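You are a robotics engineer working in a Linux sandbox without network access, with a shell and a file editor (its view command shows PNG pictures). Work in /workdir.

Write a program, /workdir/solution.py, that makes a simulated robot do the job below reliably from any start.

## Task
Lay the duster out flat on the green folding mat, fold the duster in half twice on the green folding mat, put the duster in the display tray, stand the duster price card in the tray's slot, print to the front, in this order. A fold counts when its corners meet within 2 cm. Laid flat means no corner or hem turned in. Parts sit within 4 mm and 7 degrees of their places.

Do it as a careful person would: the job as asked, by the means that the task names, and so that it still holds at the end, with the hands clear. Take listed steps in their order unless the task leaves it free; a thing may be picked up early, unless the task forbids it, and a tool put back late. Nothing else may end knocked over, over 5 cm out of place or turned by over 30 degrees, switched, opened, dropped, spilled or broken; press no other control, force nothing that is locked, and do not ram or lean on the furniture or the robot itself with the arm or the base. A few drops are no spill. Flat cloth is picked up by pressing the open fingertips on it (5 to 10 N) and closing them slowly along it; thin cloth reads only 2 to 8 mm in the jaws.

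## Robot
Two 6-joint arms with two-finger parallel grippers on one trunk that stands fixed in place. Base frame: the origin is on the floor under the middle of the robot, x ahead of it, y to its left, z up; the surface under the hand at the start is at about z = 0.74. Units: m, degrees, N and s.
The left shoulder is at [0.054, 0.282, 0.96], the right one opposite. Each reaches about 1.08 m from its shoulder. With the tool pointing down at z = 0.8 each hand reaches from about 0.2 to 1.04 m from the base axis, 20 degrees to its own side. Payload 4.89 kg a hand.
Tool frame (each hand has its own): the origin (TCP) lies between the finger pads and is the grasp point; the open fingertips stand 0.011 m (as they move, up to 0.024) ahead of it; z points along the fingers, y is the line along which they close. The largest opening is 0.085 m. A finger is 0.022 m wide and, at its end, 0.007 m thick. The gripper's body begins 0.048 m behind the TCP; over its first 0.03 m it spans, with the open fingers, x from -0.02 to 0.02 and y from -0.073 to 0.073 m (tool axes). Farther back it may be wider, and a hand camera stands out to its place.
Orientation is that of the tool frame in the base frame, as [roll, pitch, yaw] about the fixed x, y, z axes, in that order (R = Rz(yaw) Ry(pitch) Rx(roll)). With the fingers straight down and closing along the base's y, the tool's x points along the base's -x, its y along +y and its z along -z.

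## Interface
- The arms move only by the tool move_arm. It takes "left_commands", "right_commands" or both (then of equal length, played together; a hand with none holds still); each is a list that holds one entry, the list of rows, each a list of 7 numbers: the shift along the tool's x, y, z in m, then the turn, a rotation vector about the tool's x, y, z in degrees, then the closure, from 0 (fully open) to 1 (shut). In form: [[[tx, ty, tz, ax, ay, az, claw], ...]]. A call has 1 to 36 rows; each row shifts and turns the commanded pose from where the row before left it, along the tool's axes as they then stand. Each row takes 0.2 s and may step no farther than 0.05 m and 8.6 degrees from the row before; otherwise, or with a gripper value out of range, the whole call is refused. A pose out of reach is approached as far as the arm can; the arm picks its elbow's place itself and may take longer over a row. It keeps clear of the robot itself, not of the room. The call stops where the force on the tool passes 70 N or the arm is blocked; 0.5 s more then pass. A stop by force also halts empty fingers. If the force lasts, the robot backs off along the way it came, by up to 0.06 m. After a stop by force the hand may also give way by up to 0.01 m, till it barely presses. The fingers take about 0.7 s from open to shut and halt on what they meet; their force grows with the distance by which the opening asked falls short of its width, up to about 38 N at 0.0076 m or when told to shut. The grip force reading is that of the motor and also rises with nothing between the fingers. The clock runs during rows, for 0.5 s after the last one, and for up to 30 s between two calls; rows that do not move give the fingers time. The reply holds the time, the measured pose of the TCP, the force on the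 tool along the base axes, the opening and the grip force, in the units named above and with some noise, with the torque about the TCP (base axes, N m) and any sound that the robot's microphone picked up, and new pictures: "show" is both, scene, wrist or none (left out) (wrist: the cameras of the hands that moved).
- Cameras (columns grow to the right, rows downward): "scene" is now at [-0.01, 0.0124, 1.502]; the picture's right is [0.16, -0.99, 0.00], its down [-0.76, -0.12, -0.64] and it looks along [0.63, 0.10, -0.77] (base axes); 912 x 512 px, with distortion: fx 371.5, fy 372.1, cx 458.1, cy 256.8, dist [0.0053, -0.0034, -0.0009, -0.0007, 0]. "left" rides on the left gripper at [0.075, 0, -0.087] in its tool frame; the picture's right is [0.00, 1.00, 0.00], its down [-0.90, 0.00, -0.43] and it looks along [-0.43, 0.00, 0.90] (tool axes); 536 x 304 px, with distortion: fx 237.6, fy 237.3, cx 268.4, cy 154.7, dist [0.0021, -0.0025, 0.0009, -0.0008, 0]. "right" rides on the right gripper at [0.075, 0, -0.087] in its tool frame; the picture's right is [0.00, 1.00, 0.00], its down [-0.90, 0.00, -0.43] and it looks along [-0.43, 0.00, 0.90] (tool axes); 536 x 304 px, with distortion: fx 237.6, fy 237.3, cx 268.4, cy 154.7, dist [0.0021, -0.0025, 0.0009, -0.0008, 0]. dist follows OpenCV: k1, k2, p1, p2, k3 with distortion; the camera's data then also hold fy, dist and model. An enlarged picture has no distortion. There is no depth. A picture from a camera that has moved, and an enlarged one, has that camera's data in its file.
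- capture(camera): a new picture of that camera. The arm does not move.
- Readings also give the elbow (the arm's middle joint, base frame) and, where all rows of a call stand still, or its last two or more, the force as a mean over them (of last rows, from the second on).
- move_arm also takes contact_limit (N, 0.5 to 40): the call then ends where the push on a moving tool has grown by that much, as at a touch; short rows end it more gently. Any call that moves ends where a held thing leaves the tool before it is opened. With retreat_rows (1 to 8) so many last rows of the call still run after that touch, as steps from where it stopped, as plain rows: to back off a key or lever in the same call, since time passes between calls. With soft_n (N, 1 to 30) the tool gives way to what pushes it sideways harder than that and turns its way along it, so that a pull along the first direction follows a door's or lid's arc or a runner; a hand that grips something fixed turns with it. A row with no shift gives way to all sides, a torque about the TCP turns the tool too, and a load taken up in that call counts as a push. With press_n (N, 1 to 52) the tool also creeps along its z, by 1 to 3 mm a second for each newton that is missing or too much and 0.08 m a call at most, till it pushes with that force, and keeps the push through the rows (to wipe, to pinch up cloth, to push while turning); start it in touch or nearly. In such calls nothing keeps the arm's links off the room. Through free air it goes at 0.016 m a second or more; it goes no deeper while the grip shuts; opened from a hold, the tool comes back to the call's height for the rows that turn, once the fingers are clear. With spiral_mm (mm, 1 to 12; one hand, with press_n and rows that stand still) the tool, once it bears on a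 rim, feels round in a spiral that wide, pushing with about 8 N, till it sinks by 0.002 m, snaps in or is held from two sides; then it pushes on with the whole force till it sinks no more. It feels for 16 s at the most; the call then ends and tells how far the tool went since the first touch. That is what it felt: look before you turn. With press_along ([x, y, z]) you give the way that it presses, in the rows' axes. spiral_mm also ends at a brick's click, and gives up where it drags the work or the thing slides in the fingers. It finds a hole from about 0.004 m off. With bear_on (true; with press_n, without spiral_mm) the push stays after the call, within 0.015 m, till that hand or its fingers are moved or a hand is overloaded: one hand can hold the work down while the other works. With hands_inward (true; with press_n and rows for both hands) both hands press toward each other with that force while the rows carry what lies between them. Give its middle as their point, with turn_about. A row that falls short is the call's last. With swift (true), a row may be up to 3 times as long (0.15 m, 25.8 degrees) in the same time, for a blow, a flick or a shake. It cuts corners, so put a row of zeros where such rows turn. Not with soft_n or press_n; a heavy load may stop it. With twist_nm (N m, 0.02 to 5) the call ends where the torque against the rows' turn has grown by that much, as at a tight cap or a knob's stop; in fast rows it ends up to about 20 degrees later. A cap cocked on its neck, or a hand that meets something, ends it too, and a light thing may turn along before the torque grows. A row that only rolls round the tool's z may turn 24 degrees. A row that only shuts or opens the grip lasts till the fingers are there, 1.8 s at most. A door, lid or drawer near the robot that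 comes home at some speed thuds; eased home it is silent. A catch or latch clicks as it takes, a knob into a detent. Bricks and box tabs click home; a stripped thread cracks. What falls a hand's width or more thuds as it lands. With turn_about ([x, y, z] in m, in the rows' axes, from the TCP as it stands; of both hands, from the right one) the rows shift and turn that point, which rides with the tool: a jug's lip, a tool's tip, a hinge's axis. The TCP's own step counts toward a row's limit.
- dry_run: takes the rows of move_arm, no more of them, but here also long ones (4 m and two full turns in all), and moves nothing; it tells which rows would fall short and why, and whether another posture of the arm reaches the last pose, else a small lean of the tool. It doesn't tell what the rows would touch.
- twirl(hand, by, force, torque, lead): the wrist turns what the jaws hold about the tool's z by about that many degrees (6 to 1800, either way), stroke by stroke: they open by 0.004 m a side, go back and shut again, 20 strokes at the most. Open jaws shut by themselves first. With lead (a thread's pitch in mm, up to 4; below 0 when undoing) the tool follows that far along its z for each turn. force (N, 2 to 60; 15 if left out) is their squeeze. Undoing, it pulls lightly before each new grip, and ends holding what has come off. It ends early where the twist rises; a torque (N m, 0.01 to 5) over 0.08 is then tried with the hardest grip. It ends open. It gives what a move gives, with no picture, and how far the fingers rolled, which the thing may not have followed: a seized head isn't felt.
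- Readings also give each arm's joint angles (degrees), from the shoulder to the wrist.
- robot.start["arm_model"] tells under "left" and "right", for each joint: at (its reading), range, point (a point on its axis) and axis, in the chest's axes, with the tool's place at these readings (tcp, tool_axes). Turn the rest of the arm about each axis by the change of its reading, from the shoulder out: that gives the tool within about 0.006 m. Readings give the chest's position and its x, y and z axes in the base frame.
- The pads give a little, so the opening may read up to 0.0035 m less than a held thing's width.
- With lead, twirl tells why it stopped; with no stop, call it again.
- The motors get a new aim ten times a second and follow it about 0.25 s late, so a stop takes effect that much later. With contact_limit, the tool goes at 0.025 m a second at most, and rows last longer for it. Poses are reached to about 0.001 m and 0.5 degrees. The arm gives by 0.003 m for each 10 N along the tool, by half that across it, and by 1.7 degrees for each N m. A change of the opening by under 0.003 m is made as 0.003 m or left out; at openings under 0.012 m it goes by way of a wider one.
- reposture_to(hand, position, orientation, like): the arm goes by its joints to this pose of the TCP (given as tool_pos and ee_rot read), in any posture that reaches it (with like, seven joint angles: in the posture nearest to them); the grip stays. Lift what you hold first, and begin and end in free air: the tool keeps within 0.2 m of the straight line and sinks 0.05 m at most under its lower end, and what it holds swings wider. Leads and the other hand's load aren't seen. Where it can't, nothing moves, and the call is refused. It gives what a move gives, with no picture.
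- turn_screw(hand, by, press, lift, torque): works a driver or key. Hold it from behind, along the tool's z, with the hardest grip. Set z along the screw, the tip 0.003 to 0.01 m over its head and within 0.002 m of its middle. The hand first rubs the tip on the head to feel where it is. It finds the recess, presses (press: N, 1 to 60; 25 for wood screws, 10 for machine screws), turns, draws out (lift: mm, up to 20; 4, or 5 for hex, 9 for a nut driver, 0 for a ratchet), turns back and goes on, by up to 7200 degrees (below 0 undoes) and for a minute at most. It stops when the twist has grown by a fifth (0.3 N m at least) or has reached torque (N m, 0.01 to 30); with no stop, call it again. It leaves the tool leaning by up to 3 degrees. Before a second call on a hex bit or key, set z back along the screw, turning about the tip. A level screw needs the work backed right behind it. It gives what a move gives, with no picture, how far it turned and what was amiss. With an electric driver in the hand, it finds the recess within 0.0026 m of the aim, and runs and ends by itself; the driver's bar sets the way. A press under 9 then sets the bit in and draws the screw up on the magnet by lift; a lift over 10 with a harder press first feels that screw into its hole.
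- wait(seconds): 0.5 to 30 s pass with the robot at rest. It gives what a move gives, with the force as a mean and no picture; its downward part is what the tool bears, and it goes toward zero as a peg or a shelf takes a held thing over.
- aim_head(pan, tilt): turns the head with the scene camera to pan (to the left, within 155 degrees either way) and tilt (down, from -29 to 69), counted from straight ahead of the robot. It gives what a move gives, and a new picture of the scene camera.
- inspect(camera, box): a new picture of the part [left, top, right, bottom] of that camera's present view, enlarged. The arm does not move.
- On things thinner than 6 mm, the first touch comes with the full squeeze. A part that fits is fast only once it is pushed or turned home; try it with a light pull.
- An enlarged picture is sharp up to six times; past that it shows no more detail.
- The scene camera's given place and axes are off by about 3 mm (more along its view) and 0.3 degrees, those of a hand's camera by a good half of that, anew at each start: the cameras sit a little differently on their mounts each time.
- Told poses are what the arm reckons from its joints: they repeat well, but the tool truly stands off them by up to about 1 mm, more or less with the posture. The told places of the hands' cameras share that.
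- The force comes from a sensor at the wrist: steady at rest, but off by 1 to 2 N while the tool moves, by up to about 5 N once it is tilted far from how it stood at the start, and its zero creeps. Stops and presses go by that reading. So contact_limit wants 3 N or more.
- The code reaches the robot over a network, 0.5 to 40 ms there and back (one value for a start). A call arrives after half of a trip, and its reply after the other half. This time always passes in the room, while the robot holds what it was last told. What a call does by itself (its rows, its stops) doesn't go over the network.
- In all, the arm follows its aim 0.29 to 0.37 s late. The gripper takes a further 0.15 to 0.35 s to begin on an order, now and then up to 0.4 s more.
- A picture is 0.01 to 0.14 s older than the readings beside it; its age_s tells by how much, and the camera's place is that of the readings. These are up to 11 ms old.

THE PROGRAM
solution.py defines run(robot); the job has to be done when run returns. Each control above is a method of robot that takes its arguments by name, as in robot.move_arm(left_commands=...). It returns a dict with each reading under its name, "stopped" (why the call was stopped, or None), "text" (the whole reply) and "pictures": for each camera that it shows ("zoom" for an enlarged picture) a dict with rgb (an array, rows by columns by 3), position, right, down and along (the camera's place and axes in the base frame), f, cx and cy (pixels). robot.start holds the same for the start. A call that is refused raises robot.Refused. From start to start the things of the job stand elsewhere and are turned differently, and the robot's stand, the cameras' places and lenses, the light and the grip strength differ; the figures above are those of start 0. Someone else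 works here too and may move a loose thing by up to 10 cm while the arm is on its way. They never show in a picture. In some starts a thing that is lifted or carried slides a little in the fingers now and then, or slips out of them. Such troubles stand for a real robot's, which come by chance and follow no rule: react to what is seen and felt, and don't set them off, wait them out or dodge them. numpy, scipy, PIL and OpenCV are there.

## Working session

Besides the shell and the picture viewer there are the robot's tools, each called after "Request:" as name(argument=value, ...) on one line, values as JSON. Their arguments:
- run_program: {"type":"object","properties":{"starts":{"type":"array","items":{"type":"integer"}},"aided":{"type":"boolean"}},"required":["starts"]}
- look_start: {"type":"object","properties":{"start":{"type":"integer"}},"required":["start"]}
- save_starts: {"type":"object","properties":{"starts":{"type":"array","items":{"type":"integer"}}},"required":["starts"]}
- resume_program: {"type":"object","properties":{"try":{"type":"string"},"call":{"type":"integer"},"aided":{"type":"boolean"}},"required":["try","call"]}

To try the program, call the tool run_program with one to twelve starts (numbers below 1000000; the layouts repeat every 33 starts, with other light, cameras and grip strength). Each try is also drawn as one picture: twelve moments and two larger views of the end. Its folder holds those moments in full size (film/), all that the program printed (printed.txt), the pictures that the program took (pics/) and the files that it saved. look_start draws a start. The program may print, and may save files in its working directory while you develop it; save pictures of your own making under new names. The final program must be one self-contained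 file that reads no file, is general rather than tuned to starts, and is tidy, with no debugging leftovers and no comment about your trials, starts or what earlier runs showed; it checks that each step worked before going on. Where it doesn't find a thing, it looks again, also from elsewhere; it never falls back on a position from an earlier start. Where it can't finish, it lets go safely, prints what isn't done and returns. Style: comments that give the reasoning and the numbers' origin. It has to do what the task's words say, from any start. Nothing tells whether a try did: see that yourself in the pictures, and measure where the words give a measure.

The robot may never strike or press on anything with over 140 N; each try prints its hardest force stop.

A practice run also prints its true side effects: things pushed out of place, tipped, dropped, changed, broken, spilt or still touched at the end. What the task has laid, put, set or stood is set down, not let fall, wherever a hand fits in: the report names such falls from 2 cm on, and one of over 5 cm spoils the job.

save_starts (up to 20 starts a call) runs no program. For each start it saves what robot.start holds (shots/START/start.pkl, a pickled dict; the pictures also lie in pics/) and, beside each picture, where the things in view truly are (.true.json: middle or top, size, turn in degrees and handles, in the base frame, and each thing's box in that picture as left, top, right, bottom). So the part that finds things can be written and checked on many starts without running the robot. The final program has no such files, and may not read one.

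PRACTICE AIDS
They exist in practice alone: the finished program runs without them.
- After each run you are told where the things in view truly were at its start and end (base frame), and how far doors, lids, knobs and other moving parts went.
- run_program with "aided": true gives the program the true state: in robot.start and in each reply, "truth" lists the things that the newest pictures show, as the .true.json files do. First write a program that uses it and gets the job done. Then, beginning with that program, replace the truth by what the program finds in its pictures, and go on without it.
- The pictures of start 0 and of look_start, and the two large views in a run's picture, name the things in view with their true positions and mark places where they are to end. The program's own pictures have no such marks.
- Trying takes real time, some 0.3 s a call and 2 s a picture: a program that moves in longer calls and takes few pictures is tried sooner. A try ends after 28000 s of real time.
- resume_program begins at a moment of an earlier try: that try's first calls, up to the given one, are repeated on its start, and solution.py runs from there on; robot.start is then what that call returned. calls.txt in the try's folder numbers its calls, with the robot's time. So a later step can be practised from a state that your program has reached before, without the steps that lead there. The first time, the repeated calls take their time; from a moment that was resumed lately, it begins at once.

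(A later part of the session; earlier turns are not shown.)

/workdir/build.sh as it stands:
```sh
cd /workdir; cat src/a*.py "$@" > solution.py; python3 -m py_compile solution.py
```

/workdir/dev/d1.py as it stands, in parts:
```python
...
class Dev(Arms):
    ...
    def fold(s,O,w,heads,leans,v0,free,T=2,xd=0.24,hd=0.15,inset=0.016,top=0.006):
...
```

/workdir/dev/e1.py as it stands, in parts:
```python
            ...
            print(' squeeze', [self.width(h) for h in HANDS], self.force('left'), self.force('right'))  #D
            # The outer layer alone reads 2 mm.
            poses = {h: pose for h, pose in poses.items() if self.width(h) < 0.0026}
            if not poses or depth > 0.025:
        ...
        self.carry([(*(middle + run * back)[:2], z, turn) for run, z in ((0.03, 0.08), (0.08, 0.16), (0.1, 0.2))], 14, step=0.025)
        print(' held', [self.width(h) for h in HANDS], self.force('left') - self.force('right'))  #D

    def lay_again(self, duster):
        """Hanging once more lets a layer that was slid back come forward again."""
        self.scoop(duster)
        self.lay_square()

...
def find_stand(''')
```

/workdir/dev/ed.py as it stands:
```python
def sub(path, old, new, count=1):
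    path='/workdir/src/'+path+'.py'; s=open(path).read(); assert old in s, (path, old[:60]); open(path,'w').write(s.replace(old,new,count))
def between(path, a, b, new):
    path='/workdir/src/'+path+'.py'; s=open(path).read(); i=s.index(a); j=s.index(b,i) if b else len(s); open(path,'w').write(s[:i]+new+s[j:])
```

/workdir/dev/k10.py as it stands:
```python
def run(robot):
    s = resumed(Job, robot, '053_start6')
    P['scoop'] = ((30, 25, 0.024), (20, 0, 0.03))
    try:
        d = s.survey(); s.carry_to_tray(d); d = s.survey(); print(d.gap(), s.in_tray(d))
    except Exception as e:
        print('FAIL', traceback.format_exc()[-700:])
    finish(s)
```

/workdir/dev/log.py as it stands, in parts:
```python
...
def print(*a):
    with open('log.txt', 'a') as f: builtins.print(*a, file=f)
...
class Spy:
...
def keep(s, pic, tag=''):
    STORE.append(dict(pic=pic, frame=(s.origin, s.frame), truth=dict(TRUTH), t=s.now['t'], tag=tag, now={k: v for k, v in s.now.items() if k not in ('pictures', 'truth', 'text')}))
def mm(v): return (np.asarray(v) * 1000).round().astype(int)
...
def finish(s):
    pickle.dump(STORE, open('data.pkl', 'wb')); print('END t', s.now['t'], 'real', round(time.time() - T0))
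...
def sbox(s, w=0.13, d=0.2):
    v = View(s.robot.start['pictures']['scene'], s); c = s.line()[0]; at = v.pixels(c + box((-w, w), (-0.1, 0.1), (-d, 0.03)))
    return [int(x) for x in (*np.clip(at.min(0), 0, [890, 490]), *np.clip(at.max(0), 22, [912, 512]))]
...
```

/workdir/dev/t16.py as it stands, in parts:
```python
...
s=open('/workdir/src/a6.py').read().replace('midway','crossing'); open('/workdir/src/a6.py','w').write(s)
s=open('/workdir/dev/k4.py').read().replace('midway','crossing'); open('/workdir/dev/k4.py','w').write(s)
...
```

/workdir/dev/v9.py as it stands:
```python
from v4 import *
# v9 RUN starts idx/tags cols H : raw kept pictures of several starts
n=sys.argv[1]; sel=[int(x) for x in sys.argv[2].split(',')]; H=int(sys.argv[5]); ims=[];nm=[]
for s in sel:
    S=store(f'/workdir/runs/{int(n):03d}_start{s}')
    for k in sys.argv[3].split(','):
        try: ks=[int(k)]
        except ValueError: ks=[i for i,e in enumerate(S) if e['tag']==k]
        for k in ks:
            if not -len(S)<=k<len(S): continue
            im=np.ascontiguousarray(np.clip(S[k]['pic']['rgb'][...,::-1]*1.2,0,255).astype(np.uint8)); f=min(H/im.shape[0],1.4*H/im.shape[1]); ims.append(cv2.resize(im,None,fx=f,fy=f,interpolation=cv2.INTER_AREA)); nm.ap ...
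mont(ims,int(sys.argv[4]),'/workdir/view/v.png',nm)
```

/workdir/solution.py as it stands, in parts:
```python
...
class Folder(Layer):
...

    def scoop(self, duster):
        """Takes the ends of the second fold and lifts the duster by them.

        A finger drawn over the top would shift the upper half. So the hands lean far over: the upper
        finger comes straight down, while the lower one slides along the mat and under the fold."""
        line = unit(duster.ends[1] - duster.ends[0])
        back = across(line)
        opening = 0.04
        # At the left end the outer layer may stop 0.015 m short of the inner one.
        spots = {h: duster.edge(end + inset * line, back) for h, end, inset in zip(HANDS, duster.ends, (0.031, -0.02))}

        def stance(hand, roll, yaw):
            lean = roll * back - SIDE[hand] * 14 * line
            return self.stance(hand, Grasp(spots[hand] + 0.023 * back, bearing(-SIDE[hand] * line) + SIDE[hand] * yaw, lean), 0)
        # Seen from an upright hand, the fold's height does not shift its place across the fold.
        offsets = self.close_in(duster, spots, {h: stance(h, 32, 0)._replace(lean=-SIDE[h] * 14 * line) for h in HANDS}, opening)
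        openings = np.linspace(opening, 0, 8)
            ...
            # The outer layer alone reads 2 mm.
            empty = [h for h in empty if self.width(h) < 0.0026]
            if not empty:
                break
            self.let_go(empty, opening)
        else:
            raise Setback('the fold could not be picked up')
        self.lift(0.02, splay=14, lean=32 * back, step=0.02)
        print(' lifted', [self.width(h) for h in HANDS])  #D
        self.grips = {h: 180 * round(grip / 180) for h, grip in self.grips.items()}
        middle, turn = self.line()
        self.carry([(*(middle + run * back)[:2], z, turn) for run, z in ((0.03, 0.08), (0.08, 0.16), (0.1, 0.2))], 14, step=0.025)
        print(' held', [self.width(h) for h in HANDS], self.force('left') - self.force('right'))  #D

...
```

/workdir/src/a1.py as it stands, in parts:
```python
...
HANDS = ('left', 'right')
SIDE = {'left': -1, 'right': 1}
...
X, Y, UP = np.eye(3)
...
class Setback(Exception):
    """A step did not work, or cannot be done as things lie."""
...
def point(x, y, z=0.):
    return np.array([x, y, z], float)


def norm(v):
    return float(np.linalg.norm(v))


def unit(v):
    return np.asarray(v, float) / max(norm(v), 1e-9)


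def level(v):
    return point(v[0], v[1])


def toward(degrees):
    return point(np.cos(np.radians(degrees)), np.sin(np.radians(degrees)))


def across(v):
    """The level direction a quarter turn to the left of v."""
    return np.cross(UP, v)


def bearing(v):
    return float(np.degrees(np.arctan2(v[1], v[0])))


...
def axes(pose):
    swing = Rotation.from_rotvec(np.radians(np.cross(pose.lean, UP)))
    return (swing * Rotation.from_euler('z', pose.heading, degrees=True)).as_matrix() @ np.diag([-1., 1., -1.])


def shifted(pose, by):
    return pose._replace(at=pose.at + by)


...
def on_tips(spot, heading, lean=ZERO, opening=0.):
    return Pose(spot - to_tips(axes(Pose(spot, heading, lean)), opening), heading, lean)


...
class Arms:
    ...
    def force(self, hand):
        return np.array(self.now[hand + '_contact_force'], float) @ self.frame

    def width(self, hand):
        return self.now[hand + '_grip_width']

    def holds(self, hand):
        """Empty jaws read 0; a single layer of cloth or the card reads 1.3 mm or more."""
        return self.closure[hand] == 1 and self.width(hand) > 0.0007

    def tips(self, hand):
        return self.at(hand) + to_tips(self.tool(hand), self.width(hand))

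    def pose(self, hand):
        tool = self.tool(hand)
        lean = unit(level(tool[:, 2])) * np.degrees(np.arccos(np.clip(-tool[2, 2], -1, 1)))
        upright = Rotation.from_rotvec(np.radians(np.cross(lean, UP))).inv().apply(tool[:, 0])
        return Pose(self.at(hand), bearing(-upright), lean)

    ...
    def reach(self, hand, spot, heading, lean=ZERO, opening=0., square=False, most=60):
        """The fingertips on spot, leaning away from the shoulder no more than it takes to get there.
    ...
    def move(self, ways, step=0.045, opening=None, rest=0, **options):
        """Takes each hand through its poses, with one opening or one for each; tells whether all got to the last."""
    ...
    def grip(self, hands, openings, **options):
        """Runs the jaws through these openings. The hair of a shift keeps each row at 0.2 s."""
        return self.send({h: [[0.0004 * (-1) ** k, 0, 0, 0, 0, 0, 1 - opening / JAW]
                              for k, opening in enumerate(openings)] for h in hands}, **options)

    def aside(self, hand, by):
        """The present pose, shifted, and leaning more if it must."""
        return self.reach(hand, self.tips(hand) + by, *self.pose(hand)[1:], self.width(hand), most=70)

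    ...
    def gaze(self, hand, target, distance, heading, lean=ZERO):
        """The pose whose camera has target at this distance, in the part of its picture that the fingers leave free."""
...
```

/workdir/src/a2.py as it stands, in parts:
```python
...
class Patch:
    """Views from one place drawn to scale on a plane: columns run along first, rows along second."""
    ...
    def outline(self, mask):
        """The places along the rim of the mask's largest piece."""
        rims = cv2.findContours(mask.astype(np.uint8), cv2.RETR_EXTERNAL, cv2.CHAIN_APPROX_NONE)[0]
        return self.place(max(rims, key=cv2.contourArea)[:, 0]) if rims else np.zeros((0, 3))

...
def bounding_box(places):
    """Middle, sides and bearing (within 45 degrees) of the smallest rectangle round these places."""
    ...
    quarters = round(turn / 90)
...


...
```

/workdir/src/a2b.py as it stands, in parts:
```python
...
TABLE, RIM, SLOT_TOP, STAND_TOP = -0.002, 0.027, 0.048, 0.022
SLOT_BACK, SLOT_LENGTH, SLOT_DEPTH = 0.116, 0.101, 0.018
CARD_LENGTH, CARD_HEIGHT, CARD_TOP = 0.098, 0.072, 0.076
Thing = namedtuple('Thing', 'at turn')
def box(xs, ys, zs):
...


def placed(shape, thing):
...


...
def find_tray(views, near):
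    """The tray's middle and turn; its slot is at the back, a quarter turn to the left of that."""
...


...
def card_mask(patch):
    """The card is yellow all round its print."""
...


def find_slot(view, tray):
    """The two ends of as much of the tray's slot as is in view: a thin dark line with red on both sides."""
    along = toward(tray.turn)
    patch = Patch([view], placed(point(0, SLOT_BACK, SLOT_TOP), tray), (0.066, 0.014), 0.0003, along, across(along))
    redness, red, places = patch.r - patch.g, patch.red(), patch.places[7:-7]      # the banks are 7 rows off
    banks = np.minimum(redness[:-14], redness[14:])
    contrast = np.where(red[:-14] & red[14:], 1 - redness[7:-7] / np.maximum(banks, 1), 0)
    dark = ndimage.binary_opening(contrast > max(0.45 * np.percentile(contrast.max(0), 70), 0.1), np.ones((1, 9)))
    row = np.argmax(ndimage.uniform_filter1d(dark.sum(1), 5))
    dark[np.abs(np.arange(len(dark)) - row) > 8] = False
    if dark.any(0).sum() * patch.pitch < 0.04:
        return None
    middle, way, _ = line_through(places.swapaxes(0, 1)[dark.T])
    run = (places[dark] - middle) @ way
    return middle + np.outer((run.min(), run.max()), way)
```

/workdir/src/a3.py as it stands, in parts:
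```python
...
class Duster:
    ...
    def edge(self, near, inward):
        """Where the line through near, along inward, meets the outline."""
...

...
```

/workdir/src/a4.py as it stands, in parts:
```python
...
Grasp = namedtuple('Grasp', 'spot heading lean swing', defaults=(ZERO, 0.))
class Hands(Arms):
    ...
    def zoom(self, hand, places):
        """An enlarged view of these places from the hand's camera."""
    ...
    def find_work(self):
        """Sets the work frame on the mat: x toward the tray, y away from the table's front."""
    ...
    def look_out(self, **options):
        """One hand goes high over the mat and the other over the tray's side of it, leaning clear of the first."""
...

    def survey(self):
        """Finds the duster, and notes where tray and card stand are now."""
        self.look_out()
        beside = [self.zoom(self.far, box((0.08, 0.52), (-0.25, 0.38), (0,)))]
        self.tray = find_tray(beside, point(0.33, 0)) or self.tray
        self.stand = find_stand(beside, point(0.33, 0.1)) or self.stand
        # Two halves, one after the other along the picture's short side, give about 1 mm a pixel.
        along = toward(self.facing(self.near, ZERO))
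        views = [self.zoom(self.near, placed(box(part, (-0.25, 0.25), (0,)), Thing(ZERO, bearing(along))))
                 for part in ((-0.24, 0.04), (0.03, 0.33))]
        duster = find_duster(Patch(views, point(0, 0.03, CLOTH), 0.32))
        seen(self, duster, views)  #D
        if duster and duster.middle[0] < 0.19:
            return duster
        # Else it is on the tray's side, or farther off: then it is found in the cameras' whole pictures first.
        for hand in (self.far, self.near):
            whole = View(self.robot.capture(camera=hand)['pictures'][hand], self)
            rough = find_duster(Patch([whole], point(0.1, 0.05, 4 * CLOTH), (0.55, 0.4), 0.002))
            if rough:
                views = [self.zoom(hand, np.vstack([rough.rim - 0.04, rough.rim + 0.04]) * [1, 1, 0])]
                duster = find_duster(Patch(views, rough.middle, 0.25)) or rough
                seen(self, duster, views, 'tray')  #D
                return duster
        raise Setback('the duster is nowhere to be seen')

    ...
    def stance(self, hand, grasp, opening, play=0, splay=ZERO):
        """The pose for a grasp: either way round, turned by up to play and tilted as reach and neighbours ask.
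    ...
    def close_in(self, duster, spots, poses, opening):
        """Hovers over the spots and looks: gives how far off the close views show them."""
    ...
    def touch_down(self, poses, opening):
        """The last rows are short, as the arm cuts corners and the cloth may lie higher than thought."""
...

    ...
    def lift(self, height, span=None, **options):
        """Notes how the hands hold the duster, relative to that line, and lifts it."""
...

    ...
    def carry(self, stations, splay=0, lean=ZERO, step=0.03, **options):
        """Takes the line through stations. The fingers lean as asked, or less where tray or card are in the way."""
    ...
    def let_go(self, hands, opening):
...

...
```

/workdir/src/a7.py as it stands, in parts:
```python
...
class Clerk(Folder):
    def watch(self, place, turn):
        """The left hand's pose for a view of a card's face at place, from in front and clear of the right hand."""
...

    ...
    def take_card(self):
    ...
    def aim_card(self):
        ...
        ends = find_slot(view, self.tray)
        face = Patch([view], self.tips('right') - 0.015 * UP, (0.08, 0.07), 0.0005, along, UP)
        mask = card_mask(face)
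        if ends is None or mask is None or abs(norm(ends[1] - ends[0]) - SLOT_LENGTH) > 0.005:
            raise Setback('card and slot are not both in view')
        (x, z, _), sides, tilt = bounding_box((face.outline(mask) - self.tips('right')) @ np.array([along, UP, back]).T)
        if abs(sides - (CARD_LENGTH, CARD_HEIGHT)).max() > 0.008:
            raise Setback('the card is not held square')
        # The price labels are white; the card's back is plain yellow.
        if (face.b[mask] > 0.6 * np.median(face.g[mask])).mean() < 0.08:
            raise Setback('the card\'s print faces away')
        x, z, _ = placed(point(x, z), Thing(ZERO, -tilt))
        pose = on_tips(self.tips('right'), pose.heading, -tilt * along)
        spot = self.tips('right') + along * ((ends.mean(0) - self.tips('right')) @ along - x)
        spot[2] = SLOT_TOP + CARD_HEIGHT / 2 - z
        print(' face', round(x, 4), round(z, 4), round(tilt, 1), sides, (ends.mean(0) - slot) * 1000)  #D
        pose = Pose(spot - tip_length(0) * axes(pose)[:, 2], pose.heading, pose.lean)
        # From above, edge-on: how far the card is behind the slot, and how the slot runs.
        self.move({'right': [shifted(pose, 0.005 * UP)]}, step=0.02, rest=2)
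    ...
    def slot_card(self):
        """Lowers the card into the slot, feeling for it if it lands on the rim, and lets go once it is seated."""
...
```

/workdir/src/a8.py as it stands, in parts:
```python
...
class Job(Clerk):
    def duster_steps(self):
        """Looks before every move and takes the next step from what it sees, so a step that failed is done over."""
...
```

View /workdir/view/v.png

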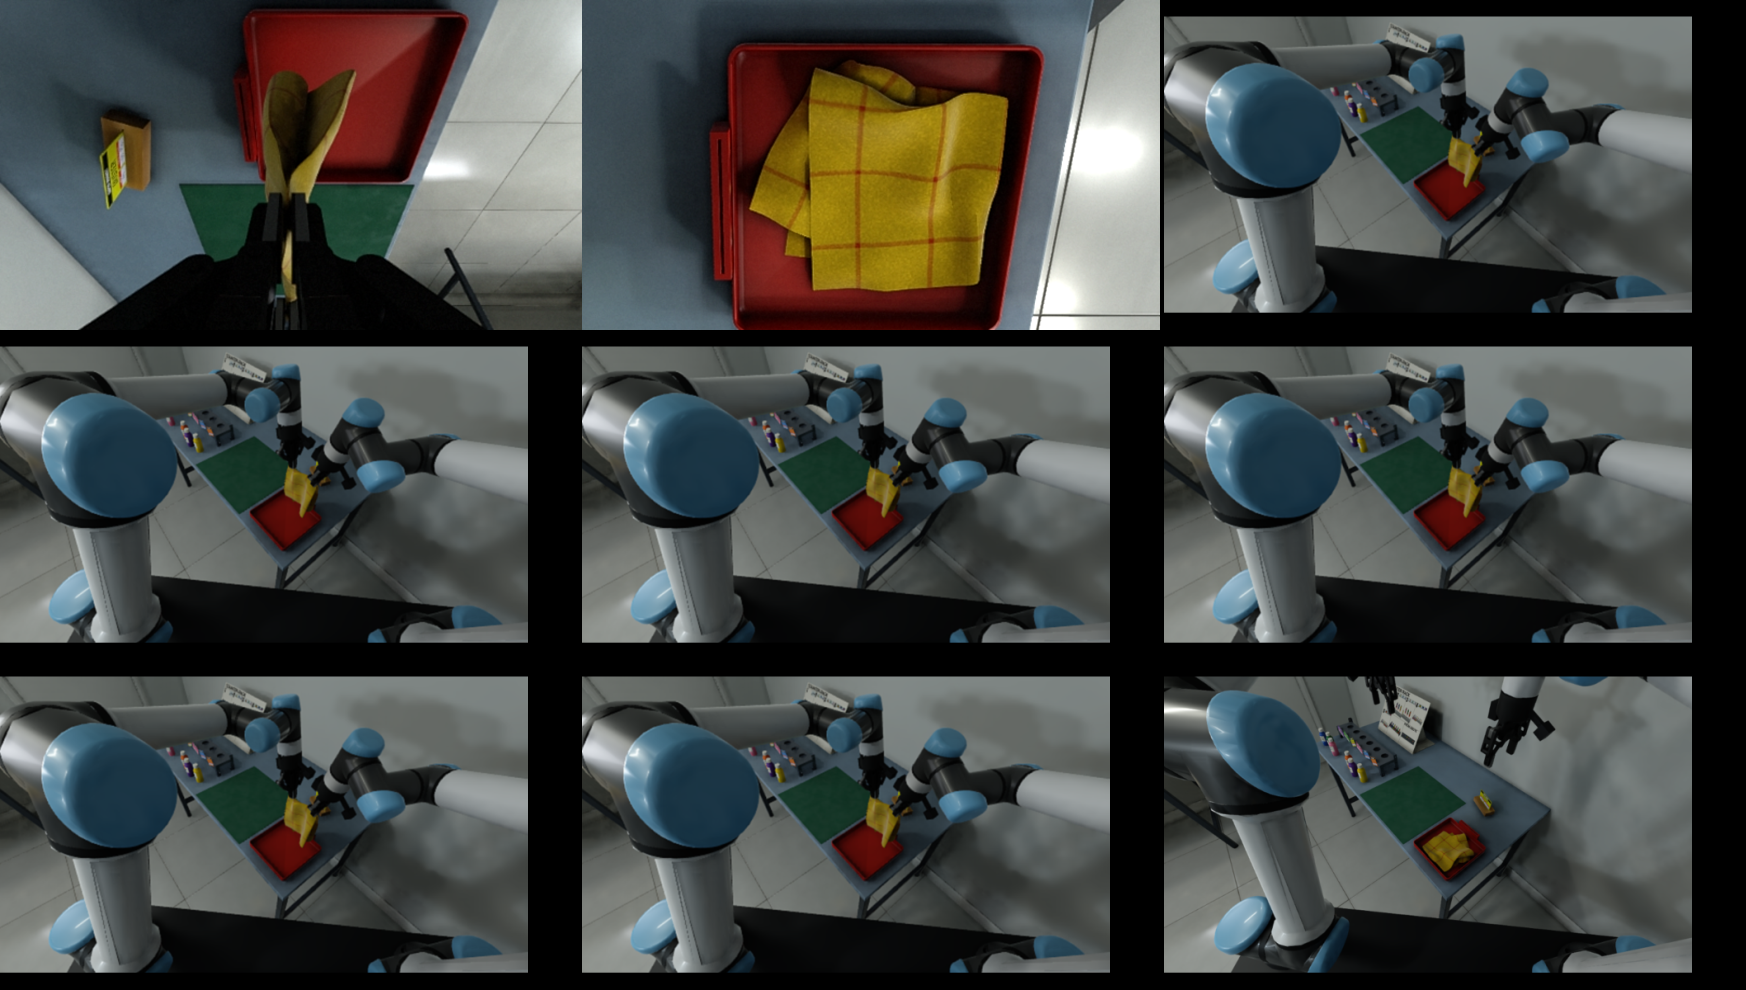

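```bash
cd /workdir; cd dev; python3 - <<'EOF'
from ed import *
sub('a6',"            # The outer layer alone reads 2 mm.\n","            peek(self)  #D\n            # The outer layer alone reads 2 mm.\n")
sub('a6',"        print(' lifted'","        peek(self)  #D\n        print(' lifted'")
sub('a6',"        print(' held'","        peek(self)  #D\n        print(' held'")
sub('a6',"        opening = 0.04\n","        opening = P.get('open', 0.04)\n")
EOF
cd ..; cat >> dev/log.py <<'EOF'
def peek(s):
    if P.get('peek'):
        keep(s, s.robot.inspect(camera='scene', box=s.sbox(0.1, 0.12))['pictures']['zoom'], 'peek'); keep(s, s.robot.inspect(camera='left', box=[140, 80, 400, 280])['pictures']['zoom'], 'peek')
EOF
sed -i "s/P\['scoop'\] = .*/P['scoop'] = ((12, 0, 0.034), (20, 0, 0.03)); P['peek'] = 1; P['open'] = 0.046/" dev/k10.py; sh build.sh dev/log.py dev/k10.py; grep -h "held\|^ squeeze.*\] \[" runs/05[0-3]_start*/log.txt | cut -c1-28 | tr -d '\n'
```

```text
 squeeze [0.0036, 0.0039] [- held [0.0025, 0.0039] [ 1.7 squeeze [0.0036, 0.0013] [  squeeze [0.0045, 0.0] [ 1.6 squeeze [0.0051, 0.0035] [  held [0.0043, 0.0023] [0.21 squeeze [0.0044, 0.0032] [- held [0.0036, 0.0032] [-0.3 squeeze [0.0036, 0.0036] [- held [0.0024, 0.0032] [0.84 squeeze [0.0028, 0.0] [-1.0 squeeze [0.0039, 0.0037] [  held [0.0028, 0.0032] [ 0.4 squeeze [0.0059, 0.0036] [  held [0.0056, 0.0031] [1.98 squeeze [0.0043, 0.004] [ 5 held [0.004, 0.004] [ 1.273 squeeze [0.0068, 0.0033] [- held [0.0048, 0.0029] [ 5.0 squeeze [0.0036, 0.002] [-1 held [0.0025, 0.002] [-13.3 squeeze [0.002, 0.0059] [-1  MOVE stopped in row 9 (lef squeeze [0.006, 0.0036] [-1 held [0.0045, 0.0033] [ 2.8 squeeze [0.0066, 0.0047] [  held [0.0059, 0.0043] [0.49 squeeze [0.0075, 0.004] [-0 held [0.0068, 0.004] [-0.   squeeze [0.006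, 0.0041] [ 1 held [0.0043, 0.0041] [0.49 squeeze [0.0044, 0.0044] [  held [0.0036, 0.004] [ 0.56 squeeze [0.0048, 0.0053] [  held [0.0044, 0.0048] [-0.   MOVE stopped in row 1 (lef  MOVE stopped in row 3 (lef  MOVE stopped in row 7 (rig squeeze [0.0043, 0.0041] [  held [0.0041, 0.0036] [ 0.1 squeeze [0.0044, 0.0044] [  held [0.004, 0.004] [ 0.495  MOVE stopped in row 1 (lef squeeze [0.0071, 0.0065] [  held [0.0043, 0.0043] [ 0.2 squeeze [0.0071, 0.0043] [  held [0.0065, 0.0043] [ 1.0  MOVE stopped in row 1 (lef  MOVE stopped in row 6 (lef squeeze [0.0076, 0.0036] [  held [0.0072, 0.0036] [1.69  MOVE stopped in row 1 (lef squeeze [0.0144, 0.0045] [   MOVE stopped in row 1 (lef squeeze [0.0, 0.0048] [ 0.4 squeeze [0.0, 0.0048] [ 0.2 squeeze [0.0, 0.0048] [-0.  squeeze [0.0, 0.0048] [-0.3 squeeze [0.006, 0.0055] [ 0 held [0.0037, 0.0053] [-0.3
```

Request:
resume_program(try="053_start6", call=144, aided=true)

```text
start 6: the program ran to its end; ended at 318 s after 33 calls; force stops 0; side effects: none; picture: runs/058_start6/film.png
truly, at the start (base frame, m): duster middle [0.755, 0.097, 0.759], its own corners [[0.742, 0.19, 0.743], [0.664, 0.1, 0.743], [0.69, -0.025, 0.743], [0.857, 0.095, 0.743]], 40% lying open; green folding mat top [0.741, 0.171, 0.742], turned -135.0 degrees; tray top [0.462, -0.03, 0.744], turned -135.0 degrees; duster price card middle [0.722, -0.192, 0.782], turned -155.0 degrees; travel bottle middle [0.858, 0.457, 0.793], turned -163.0 degrees; travel bottle middle [0.9, 0.521, 0.793], turned -150.0 degrees; price ticket middle [0.946, 0.412, 0.808], turned -135.0 degrees; display tray middle [0.466, -0.035, 0.765], turned -135.0 degrees; card stand middle [0.722, -0.193, 0.752], turned -155.0 degrees; travel bottle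 middle [0.964, 0.564, 0.793], turned -95.0 degrees; price ticket middle [1.007, 0.473, 0.808], turned -135.0 degrees
truly, at the end (base frame, m): duster middle [0.453, -0.023, 0.749], its own corners [[0.549, -0.038, 0.745], [0.555, -0.048, 0.747], [0.559, -0.041, 0.747], [0.538, -0.009, 0.745]], 28% lying open; green folding mat top [0.741, 0.171, 0.742], turned -135.0 degrees; tray top [0.462, -0.03, 0.744], turned -135.0 degrees; duster price card middle [0.722, -0.192, 0.782], turned -155.0 degrees; display tray middle [0.466, -0.035, 0.765], turned -135.0 degrees
```

```bash
cd /workdir; cut -c1-260 runs/058_start6/log.txt; python3 dev/v9.py 58 6 peek,-1 4 300
```

```text
SURVEY 3 call 4 t 287.5 folds 2 area 0.25 at [ 86 -59] 4.0 sides [155 157 156 153] bows [4 3 4 3] | open 0.28 top 19 true [9 5 8 4] GAP 9 [ 2 -4  1] [1 5 3] [-3  2  3] [ 0 -4  5]
  offset [-1  0] 0.001
  offset [-4  2] 0.005
 stance left 181 [14. 12.] [ 0.24  -0.206 -0.949]
 stance right -179 [-14.  12.] [-0.24  -0.206 -0.949]
 squeeze [0.0077, 0.0064] [-0.212 -4.313  3.3  ] [-0.283 -0.566  2.1  ]
 lifted [0.0029, 0.0061]
 held [0.0026, 0.0045] [ 0.707  0.566 -2.   ]
  tray red 0.038787999999999996 0.0
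SURVEY 15 call 31 t 317.3 | open 0.28 top 30 true [12  8 38 31] GAP 43 [4 2 3] [ -9 -26   3] [ 7 13  5] [-1 11  5]
TRAY 16 call 33 t 317.3 folds None area 0.27 at [348 -71] 5.0 sides [149 142 156 174] bows [ 2  3 14 13] | open 0.28 top 30 true [12  8 38 31] GAP 43 [4 2 3] [ -9 -26   3] [ 7 13  5] [-1 11  5]
0.03130495168499706 True
END t 317.3 real 188
```

View /workdir/view/v.png

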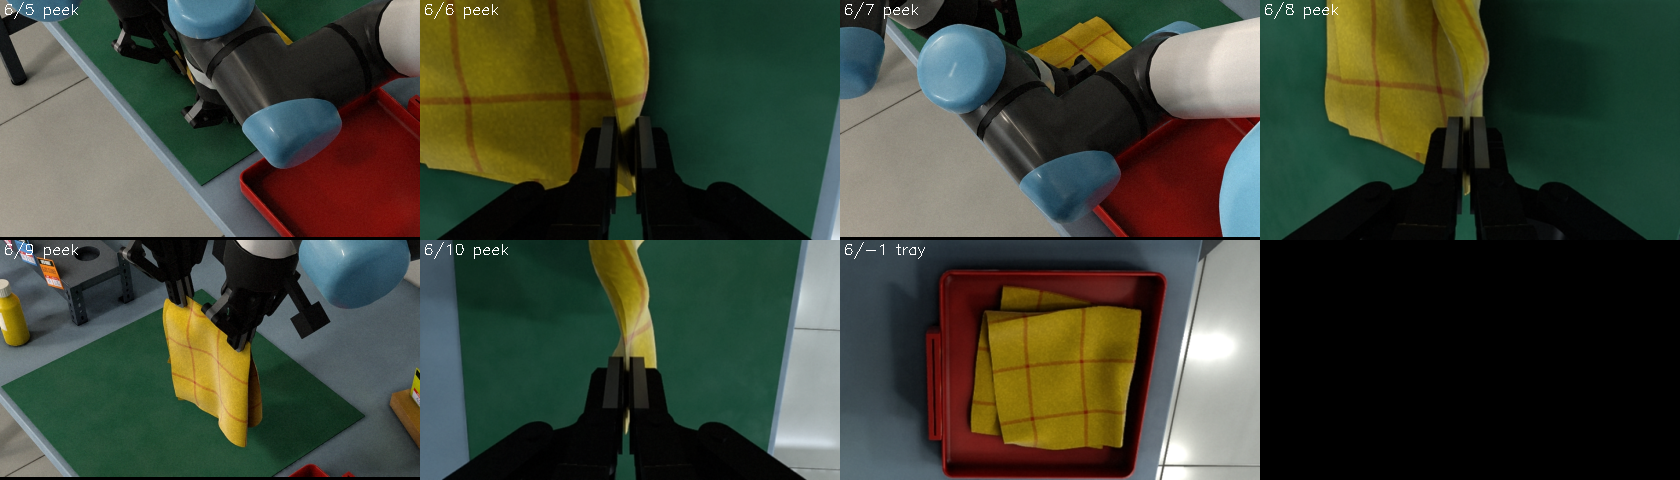

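```bash
cd /workdir; cd dev; python3 - <<'EOF'
from ed import *
between('a6','    def scoop(self','    def lay_again','''    def slide_under(self, hand, pose, spot, back):
        """Shuts the jaws at spot so that the upper finger comes straight down while the lower one slides along the mat."""
        lower = axes(pose)[:, 1] * -np.sign(axes(pose)[2, 1])
        openings = np.linspace(0.04, 0, 8)
        way = [on_tips(spot + level(lower) * opening / 2, *pose[1:], opening) for opening in openings]
        self.touch_down({hand: shifted(way[0], -0.015 * back)}, openings[0])
        self.move({hand: way}, step=0.008, opening=openings, rest=3)
        if self.width(hand) > 0.008:
            self.grip([hand], [0] * 4)
        print(' squeeze', hand, self.width(hand), self.force(hand))  #D

    def scoop(self, duster):
        """Takes the ends of the second fold and lifts the duster by them.

        A finger drawn over the top would shift the upper half, so the hands lean far over and reach under the fold.
        At the hems' end it may lie too flat for that; so the right hand goes first and raises it."""
        line = unit(duster.ends[1] - duster.ends[0])
        back = across(line)
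        # At the left end the outer layer may stop 0.015 m short of the inner one.
        spots = {h: duster.edge(end + inset * line, back) for h, end, inset in zip(HANDS, duster.ends, (P.get('inset', 0.028), -0.02))}
        poses = {h: self.stance(h, Grasp(spots[h] + 0.023 * back, bearing(-SIDE[h] * line), 32 * back - SIDE[h] * 14 * line), 0)
                 for h in HANDS}
        # Seen from an upright hand, the fold's height does not shift its place across the fold.
        offsets = self.close_in(duster, spots, {h: p._replace(lean=-SIDE[h] * 14 * line) for h, p in poses.items()}, 0.04)
        for h in ('right', 'left'):
            for depth in (P.get('depth', 0.023), 0.03):
                self.slide_under(h, poses[h], spots[h] + (depth + offsets[h] @ back) * back, back)
                # The outer layer alone reads 2 mm.
                if self.width(h) > 0.0026:
                    break
                self.let_go([h], 0.04)
            else:
                raise Setback('the fold could not be picked up')
            if h == 'right':
                self.move({h: [self.aside(h, P.get('raise', 0.045) * UP + 0.005 * back)]}, step=0.02)
            peek(self)  #D
        self.lift(0.04, norm(self.tips('left') - self.tips('right')) - 0.002, splay=14, lean=32 * back, step=0.02)
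        print(' lifted', [self.width(h) for h in HANDS])  #D
        middle, turn = self.line()
        self.carry([(*(middle + run * back)[:2], z, turn) for run, z in ((0.025, 0.08), (0.075, 0.16), (0.095, 0.2))], 14, step=0.025)
        peek(self)  #D
        print(' held', [self.width(h) for h in HANDS], self.force('left') - self.force('right'))  #D

''')
EOF
cd ..; sed -i "s/P\['scoop'\] = .*/P['peek'] = 1/" dev/k10.py; sh build.sh dev/log.py dev/k10.py
```

```text
(no output)
```

Request:
resume_program(try="053_start6", call=144, aided=true)

```text
start 6: the program ran to its end; ended at 324 s after 36 calls; force stops 0; side effects: none; picture: runs/059_start6/film.png
truly, at the start (base frame, m): duster middle [0.755, 0.097, 0.759], its own corners [[0.742, 0.19, 0.743], [0.664, 0.1, 0.743], [0.69, -0.025, 0.743], [0.857, 0.095, 0.743]], 40% lying open; green folding mat top [0.741, 0.171, 0.742], turned -135.0 degrees; tray top [0.462, -0.03, 0.744], turned -135.0 degrees; duster price card middle [0.722, -0.192, 0.782], turned -155.0 degrees; travel bottle middle [0.858, 0.457, 0.793], turned -163.0 degrees; travel bottle middle [0.9, 0.521, 0.793], turned -150.0 degrees; price ticket middle [0.946, 0.412, 0.808], turned -135.0 degrees; display tray middle [0.466, -0.035, 0.765], turned -135.0 degrees; card stand middle [0.722, -0.193, 0.752], turned -155.0 degrees; travel bottle middle [0.964, 0.564, 0.793], turned -95.0 degrees; price ticket middle [1.007, 0.473, 0.808], turned -135.0 degrees
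truly, at the end (base frame, m): duster middle [0.451, -0.027, 0.748], its own corners [[0.548, -0.021, 0.745], [0.558, -0.03, 0.748], [0.557, -0.033, 0.749], [0.553, -0.027, 0.75]], 28% lying open; green folding mat top [0.741, 0.171, 0.742], turned -135.0 degrees; tray top [0.462, -0.03, 0.744], turned -135.0 degrees; duster price card middle [0.722, -0.192, 0.782], turned -155.0 degrees; display tray middle [0.466, -0.035, 0.765], turned -135.0 degrees
```

```bash
cd /workdir; cut -c1-260 runs/059_start6/log.txt; python3 dev/v9.py 59 6 peek,-1 4 280
```

```text
SURVEY 3 call 4 t 287.4 folds 2 area 0.25 at [ 86 -59] 4.0 sides [155 156 156 153] bows [4 3 4 3] | open 0.28 top 19 true [9 5 8 4] GAP 9 [ 2 -4  1] [1 5 3] [-3  2  3] [ 0 -4  5]
  offset [-1  0] 0.001
  offset [-5  2] 0.005
 squeeze right 0.0048 [ 0.283 -1.98   3.6  ]
 squeeze left 0.0067 [ 0.707 -4.808  4.9  ]
 lifted [0.0064, 0.0048]
 held [0.0061, 0.0045] [ 0.707 -0.566 -1.1  ]
  tray red 0.039515999999999996 0.0
SURVEY 15 call 34 t 323.0 | open 0.28 top 22 true [14  3  7  9] GAP 16 [-1 -9  3] [-1  4  6] [2 6 7] [ 0 -1  8]
TRAY 16 call 36 t 323.0 folds 2 area 0.26 at [348 -65] 0.0 sides [154 158 157 155] bows [7 2 3 1] | open 0.28 top 22 true [14  3  7  9] GAP 16 [-1 -9  3] [-1  4  6] [2 6 7] [ 0 -1  8]
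0.004472135954999577 True
END t 323.0 real 259
```

View /workdir/view/v.png

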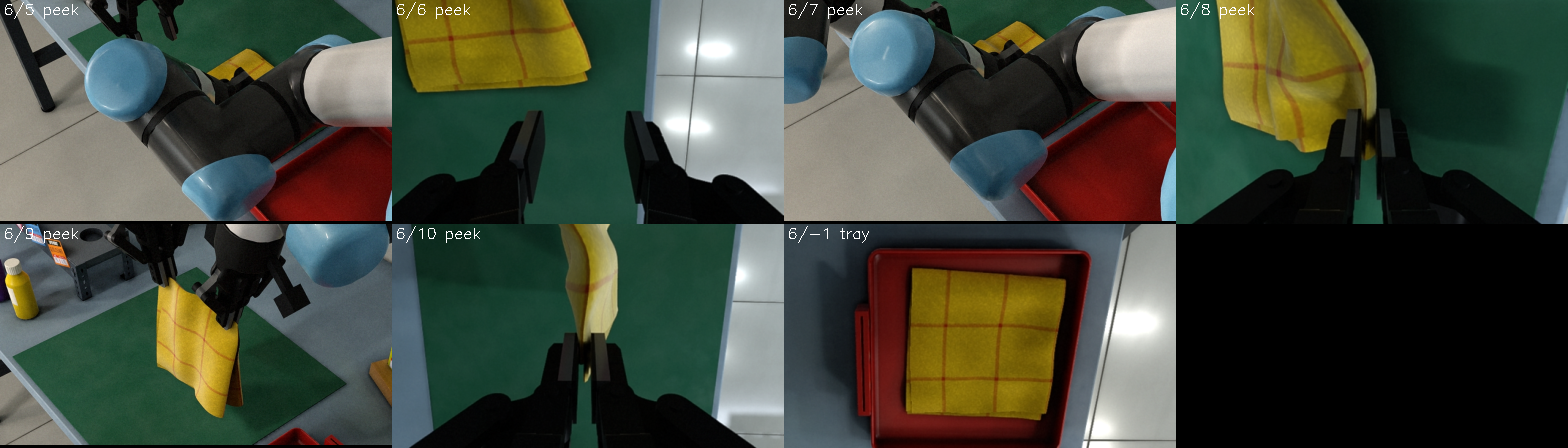

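```bash
cd /workdir; cd dev; python3 - <<'EOF'
from ed import *
sub('a6',"P.get('inset', 0.028)","0.028"); sub('a6',"P.get('depth', 0.023)","0.023"); sub('a6',"P.get('raise', 0.045)","0.045")
sub('a4','''    def survey(self):
        """Finds the duster, and notes where tray and card stand are now."""
        self.look_out()
        beside = [self.zoom(self.far, box((0.08, 0.52), (-0.25, 0.38), (0,)))]
        self.tray = find_tray(beside, point(0.33, 0)) or self.tray
        self.stand = find_stand(beside, point(0.33, 0.1)) or self.stand
''','''    def look_beside(self, hand):
        """Notes where tray and card stand are now."""
        view = self.zoom(hand, box((0.08, 0.52), (-0.25, 0.38), (0,)))
        self.tray = find_tray([view], point(0.33, 0)) or self.tray
        self.stand = find_stand([view], point(0.33, 0.1)) or self.stand
        return view

    def survey(self):
        """Looks at everything, and gives the duster."""
        self.look_out()
        self.look_beside(self.far)
''')
sub('a7','''        # The price labels are white; the card's back is plain yellow.
        if (face.b[mask] > 0.6 * np.median(face.g[mask])).mean() < 0.08:
''','''        if not printed(face, mask):
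''')
sub('a2b','''def find_slot(''','''def printed(patch, mask):
    """Whether the card shows its print: the price labels are white, while its back is plain yellow."""
    return (patch.b[mask] > 0.6 * np.median(patch.g[mask])).mean() > 0.08


def find_slot(''')
s=open('/workdir/src/a7.py').read()+'''
    def card_stands(self):
        """Whether the card is seen in the slot: upright, sunk to the slot's floor, and with its print to the front."""
        slot, along = placed(point(0, SLOT_BACK, SLOT_TOP), self.tray), toward(self.tray.turn)
        self.move({'left': [self.watch(slot + 0.022 * UP, self.tray.turn)]}, rest=1)
        view = self.zoom('left', placed(box((-0.085, 0.085), (-0.02, 0.03), (-0.01, 0.11)), Thing(slot, self.tray.turn)))
        face = Patch([view], slot + 0.04 * UP, (0.08, 0.045), 0.0005, along, UP)
        mask = card_mask(face)
        if mask is None:
            return False
        (x, z, _), sides, tilt = bounding_box((face.outline(mask) - slot) @ np.array([along, UP, across(along)]).T)
        print(' stands', round(x, 4), round(z, 4), sides, round(tilt, 1), printed(face, mask))  #D
        shown = CARD_HEIGHT - SLOT_DEPTH
        return (max(abs(x), abs(z - shown / 2)) < 0.008 and abs(sides - (CARD_LENGTH, shown)).max() < 0.008
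                and abs(tilt) < 4 and printed(face, mask))
'''
open('/workdir/src/a7.py','w').write(s)
s=open('/workdir/src/a8.py').read()+'''
    def card_steps(self):
        for _ in range(6):
            try:
                if self.holds('right'):      # it waits over the stand while the left hand looks for the tray anew
                    self.move({'right': [self.aside('right', 0.03 * UP), self.reach('right', self.stand.at + 0.13 * UP, 180)]}, step=0.03)
                    self.move({'left': [self.gaze('left', self.tray.at, 0.5, 90)]}, rest=1)
                    self.look_beside('left')
                else:
                    self.look_out()
                    self.look_beside(self.far)
                    self.take_card()
                self.slot_card()
                if self.card_stands():
                    return
            except Setback as setback:
                print('Setback:', setback)
        raise Setback('the card does not stand in the slot')

    def give_up(self):
        """Whatever is held is lowered till it touches, and let go there."""
        for h in HANDS:
            if self.holds(h):
                self.move({h: [self.aside(h, -self.tips(h)[2] * UP)]}, step=0.01, contact_limit=3)
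        self.let_go(HANDS, 0.04)


def run(robot):
    job = Job(robot)
    try:
        job.find_work()
        job.duster_steps()
        job.card_steps()
        job.look_out()
        print('The duster lies folded in the tray, and its price card stands in the slot.')
    except (Setback, robot.Refused) as reason:
        print('Not done:', reason)
        job.give_up()
'''
open('/workdir/src/a8.py','w').write(s)
EOF
cd ..; cat > dev/k2.py <<'EOF'
real_run = run
class Job(Job):
    def __init__(s, robot): super().__init__(robot); P['job'] = s
def run(robot):
    P['moves'] = MOVES
    try: real_run(Spy(robot))
    except Exception as e: print('FAIL', traceback.format_exc()[-700:])
    print('CARD', {k: v for k, v in TRUTH.get('duster price card', {}).items() if k in ('centre', 'yaw', 'tilt')})
    finish(P['job'])
MOVES = 14
EOF
sed -i 's/elif l.startswith((. tap.,. spiral.))/elif l.startswith(("Not done","The duster lies","FAIL")): out.append(l[:14].upper())\n        elif l.startswith("  gap"): out.append("g%d"%round(1000*float(l.split()[1])))\n        elif l.startswith((" tap"," spiral"))/' dev/sm.py
sh build.sh dev/log.py dev/k2.py
```

```text
(no output)
```

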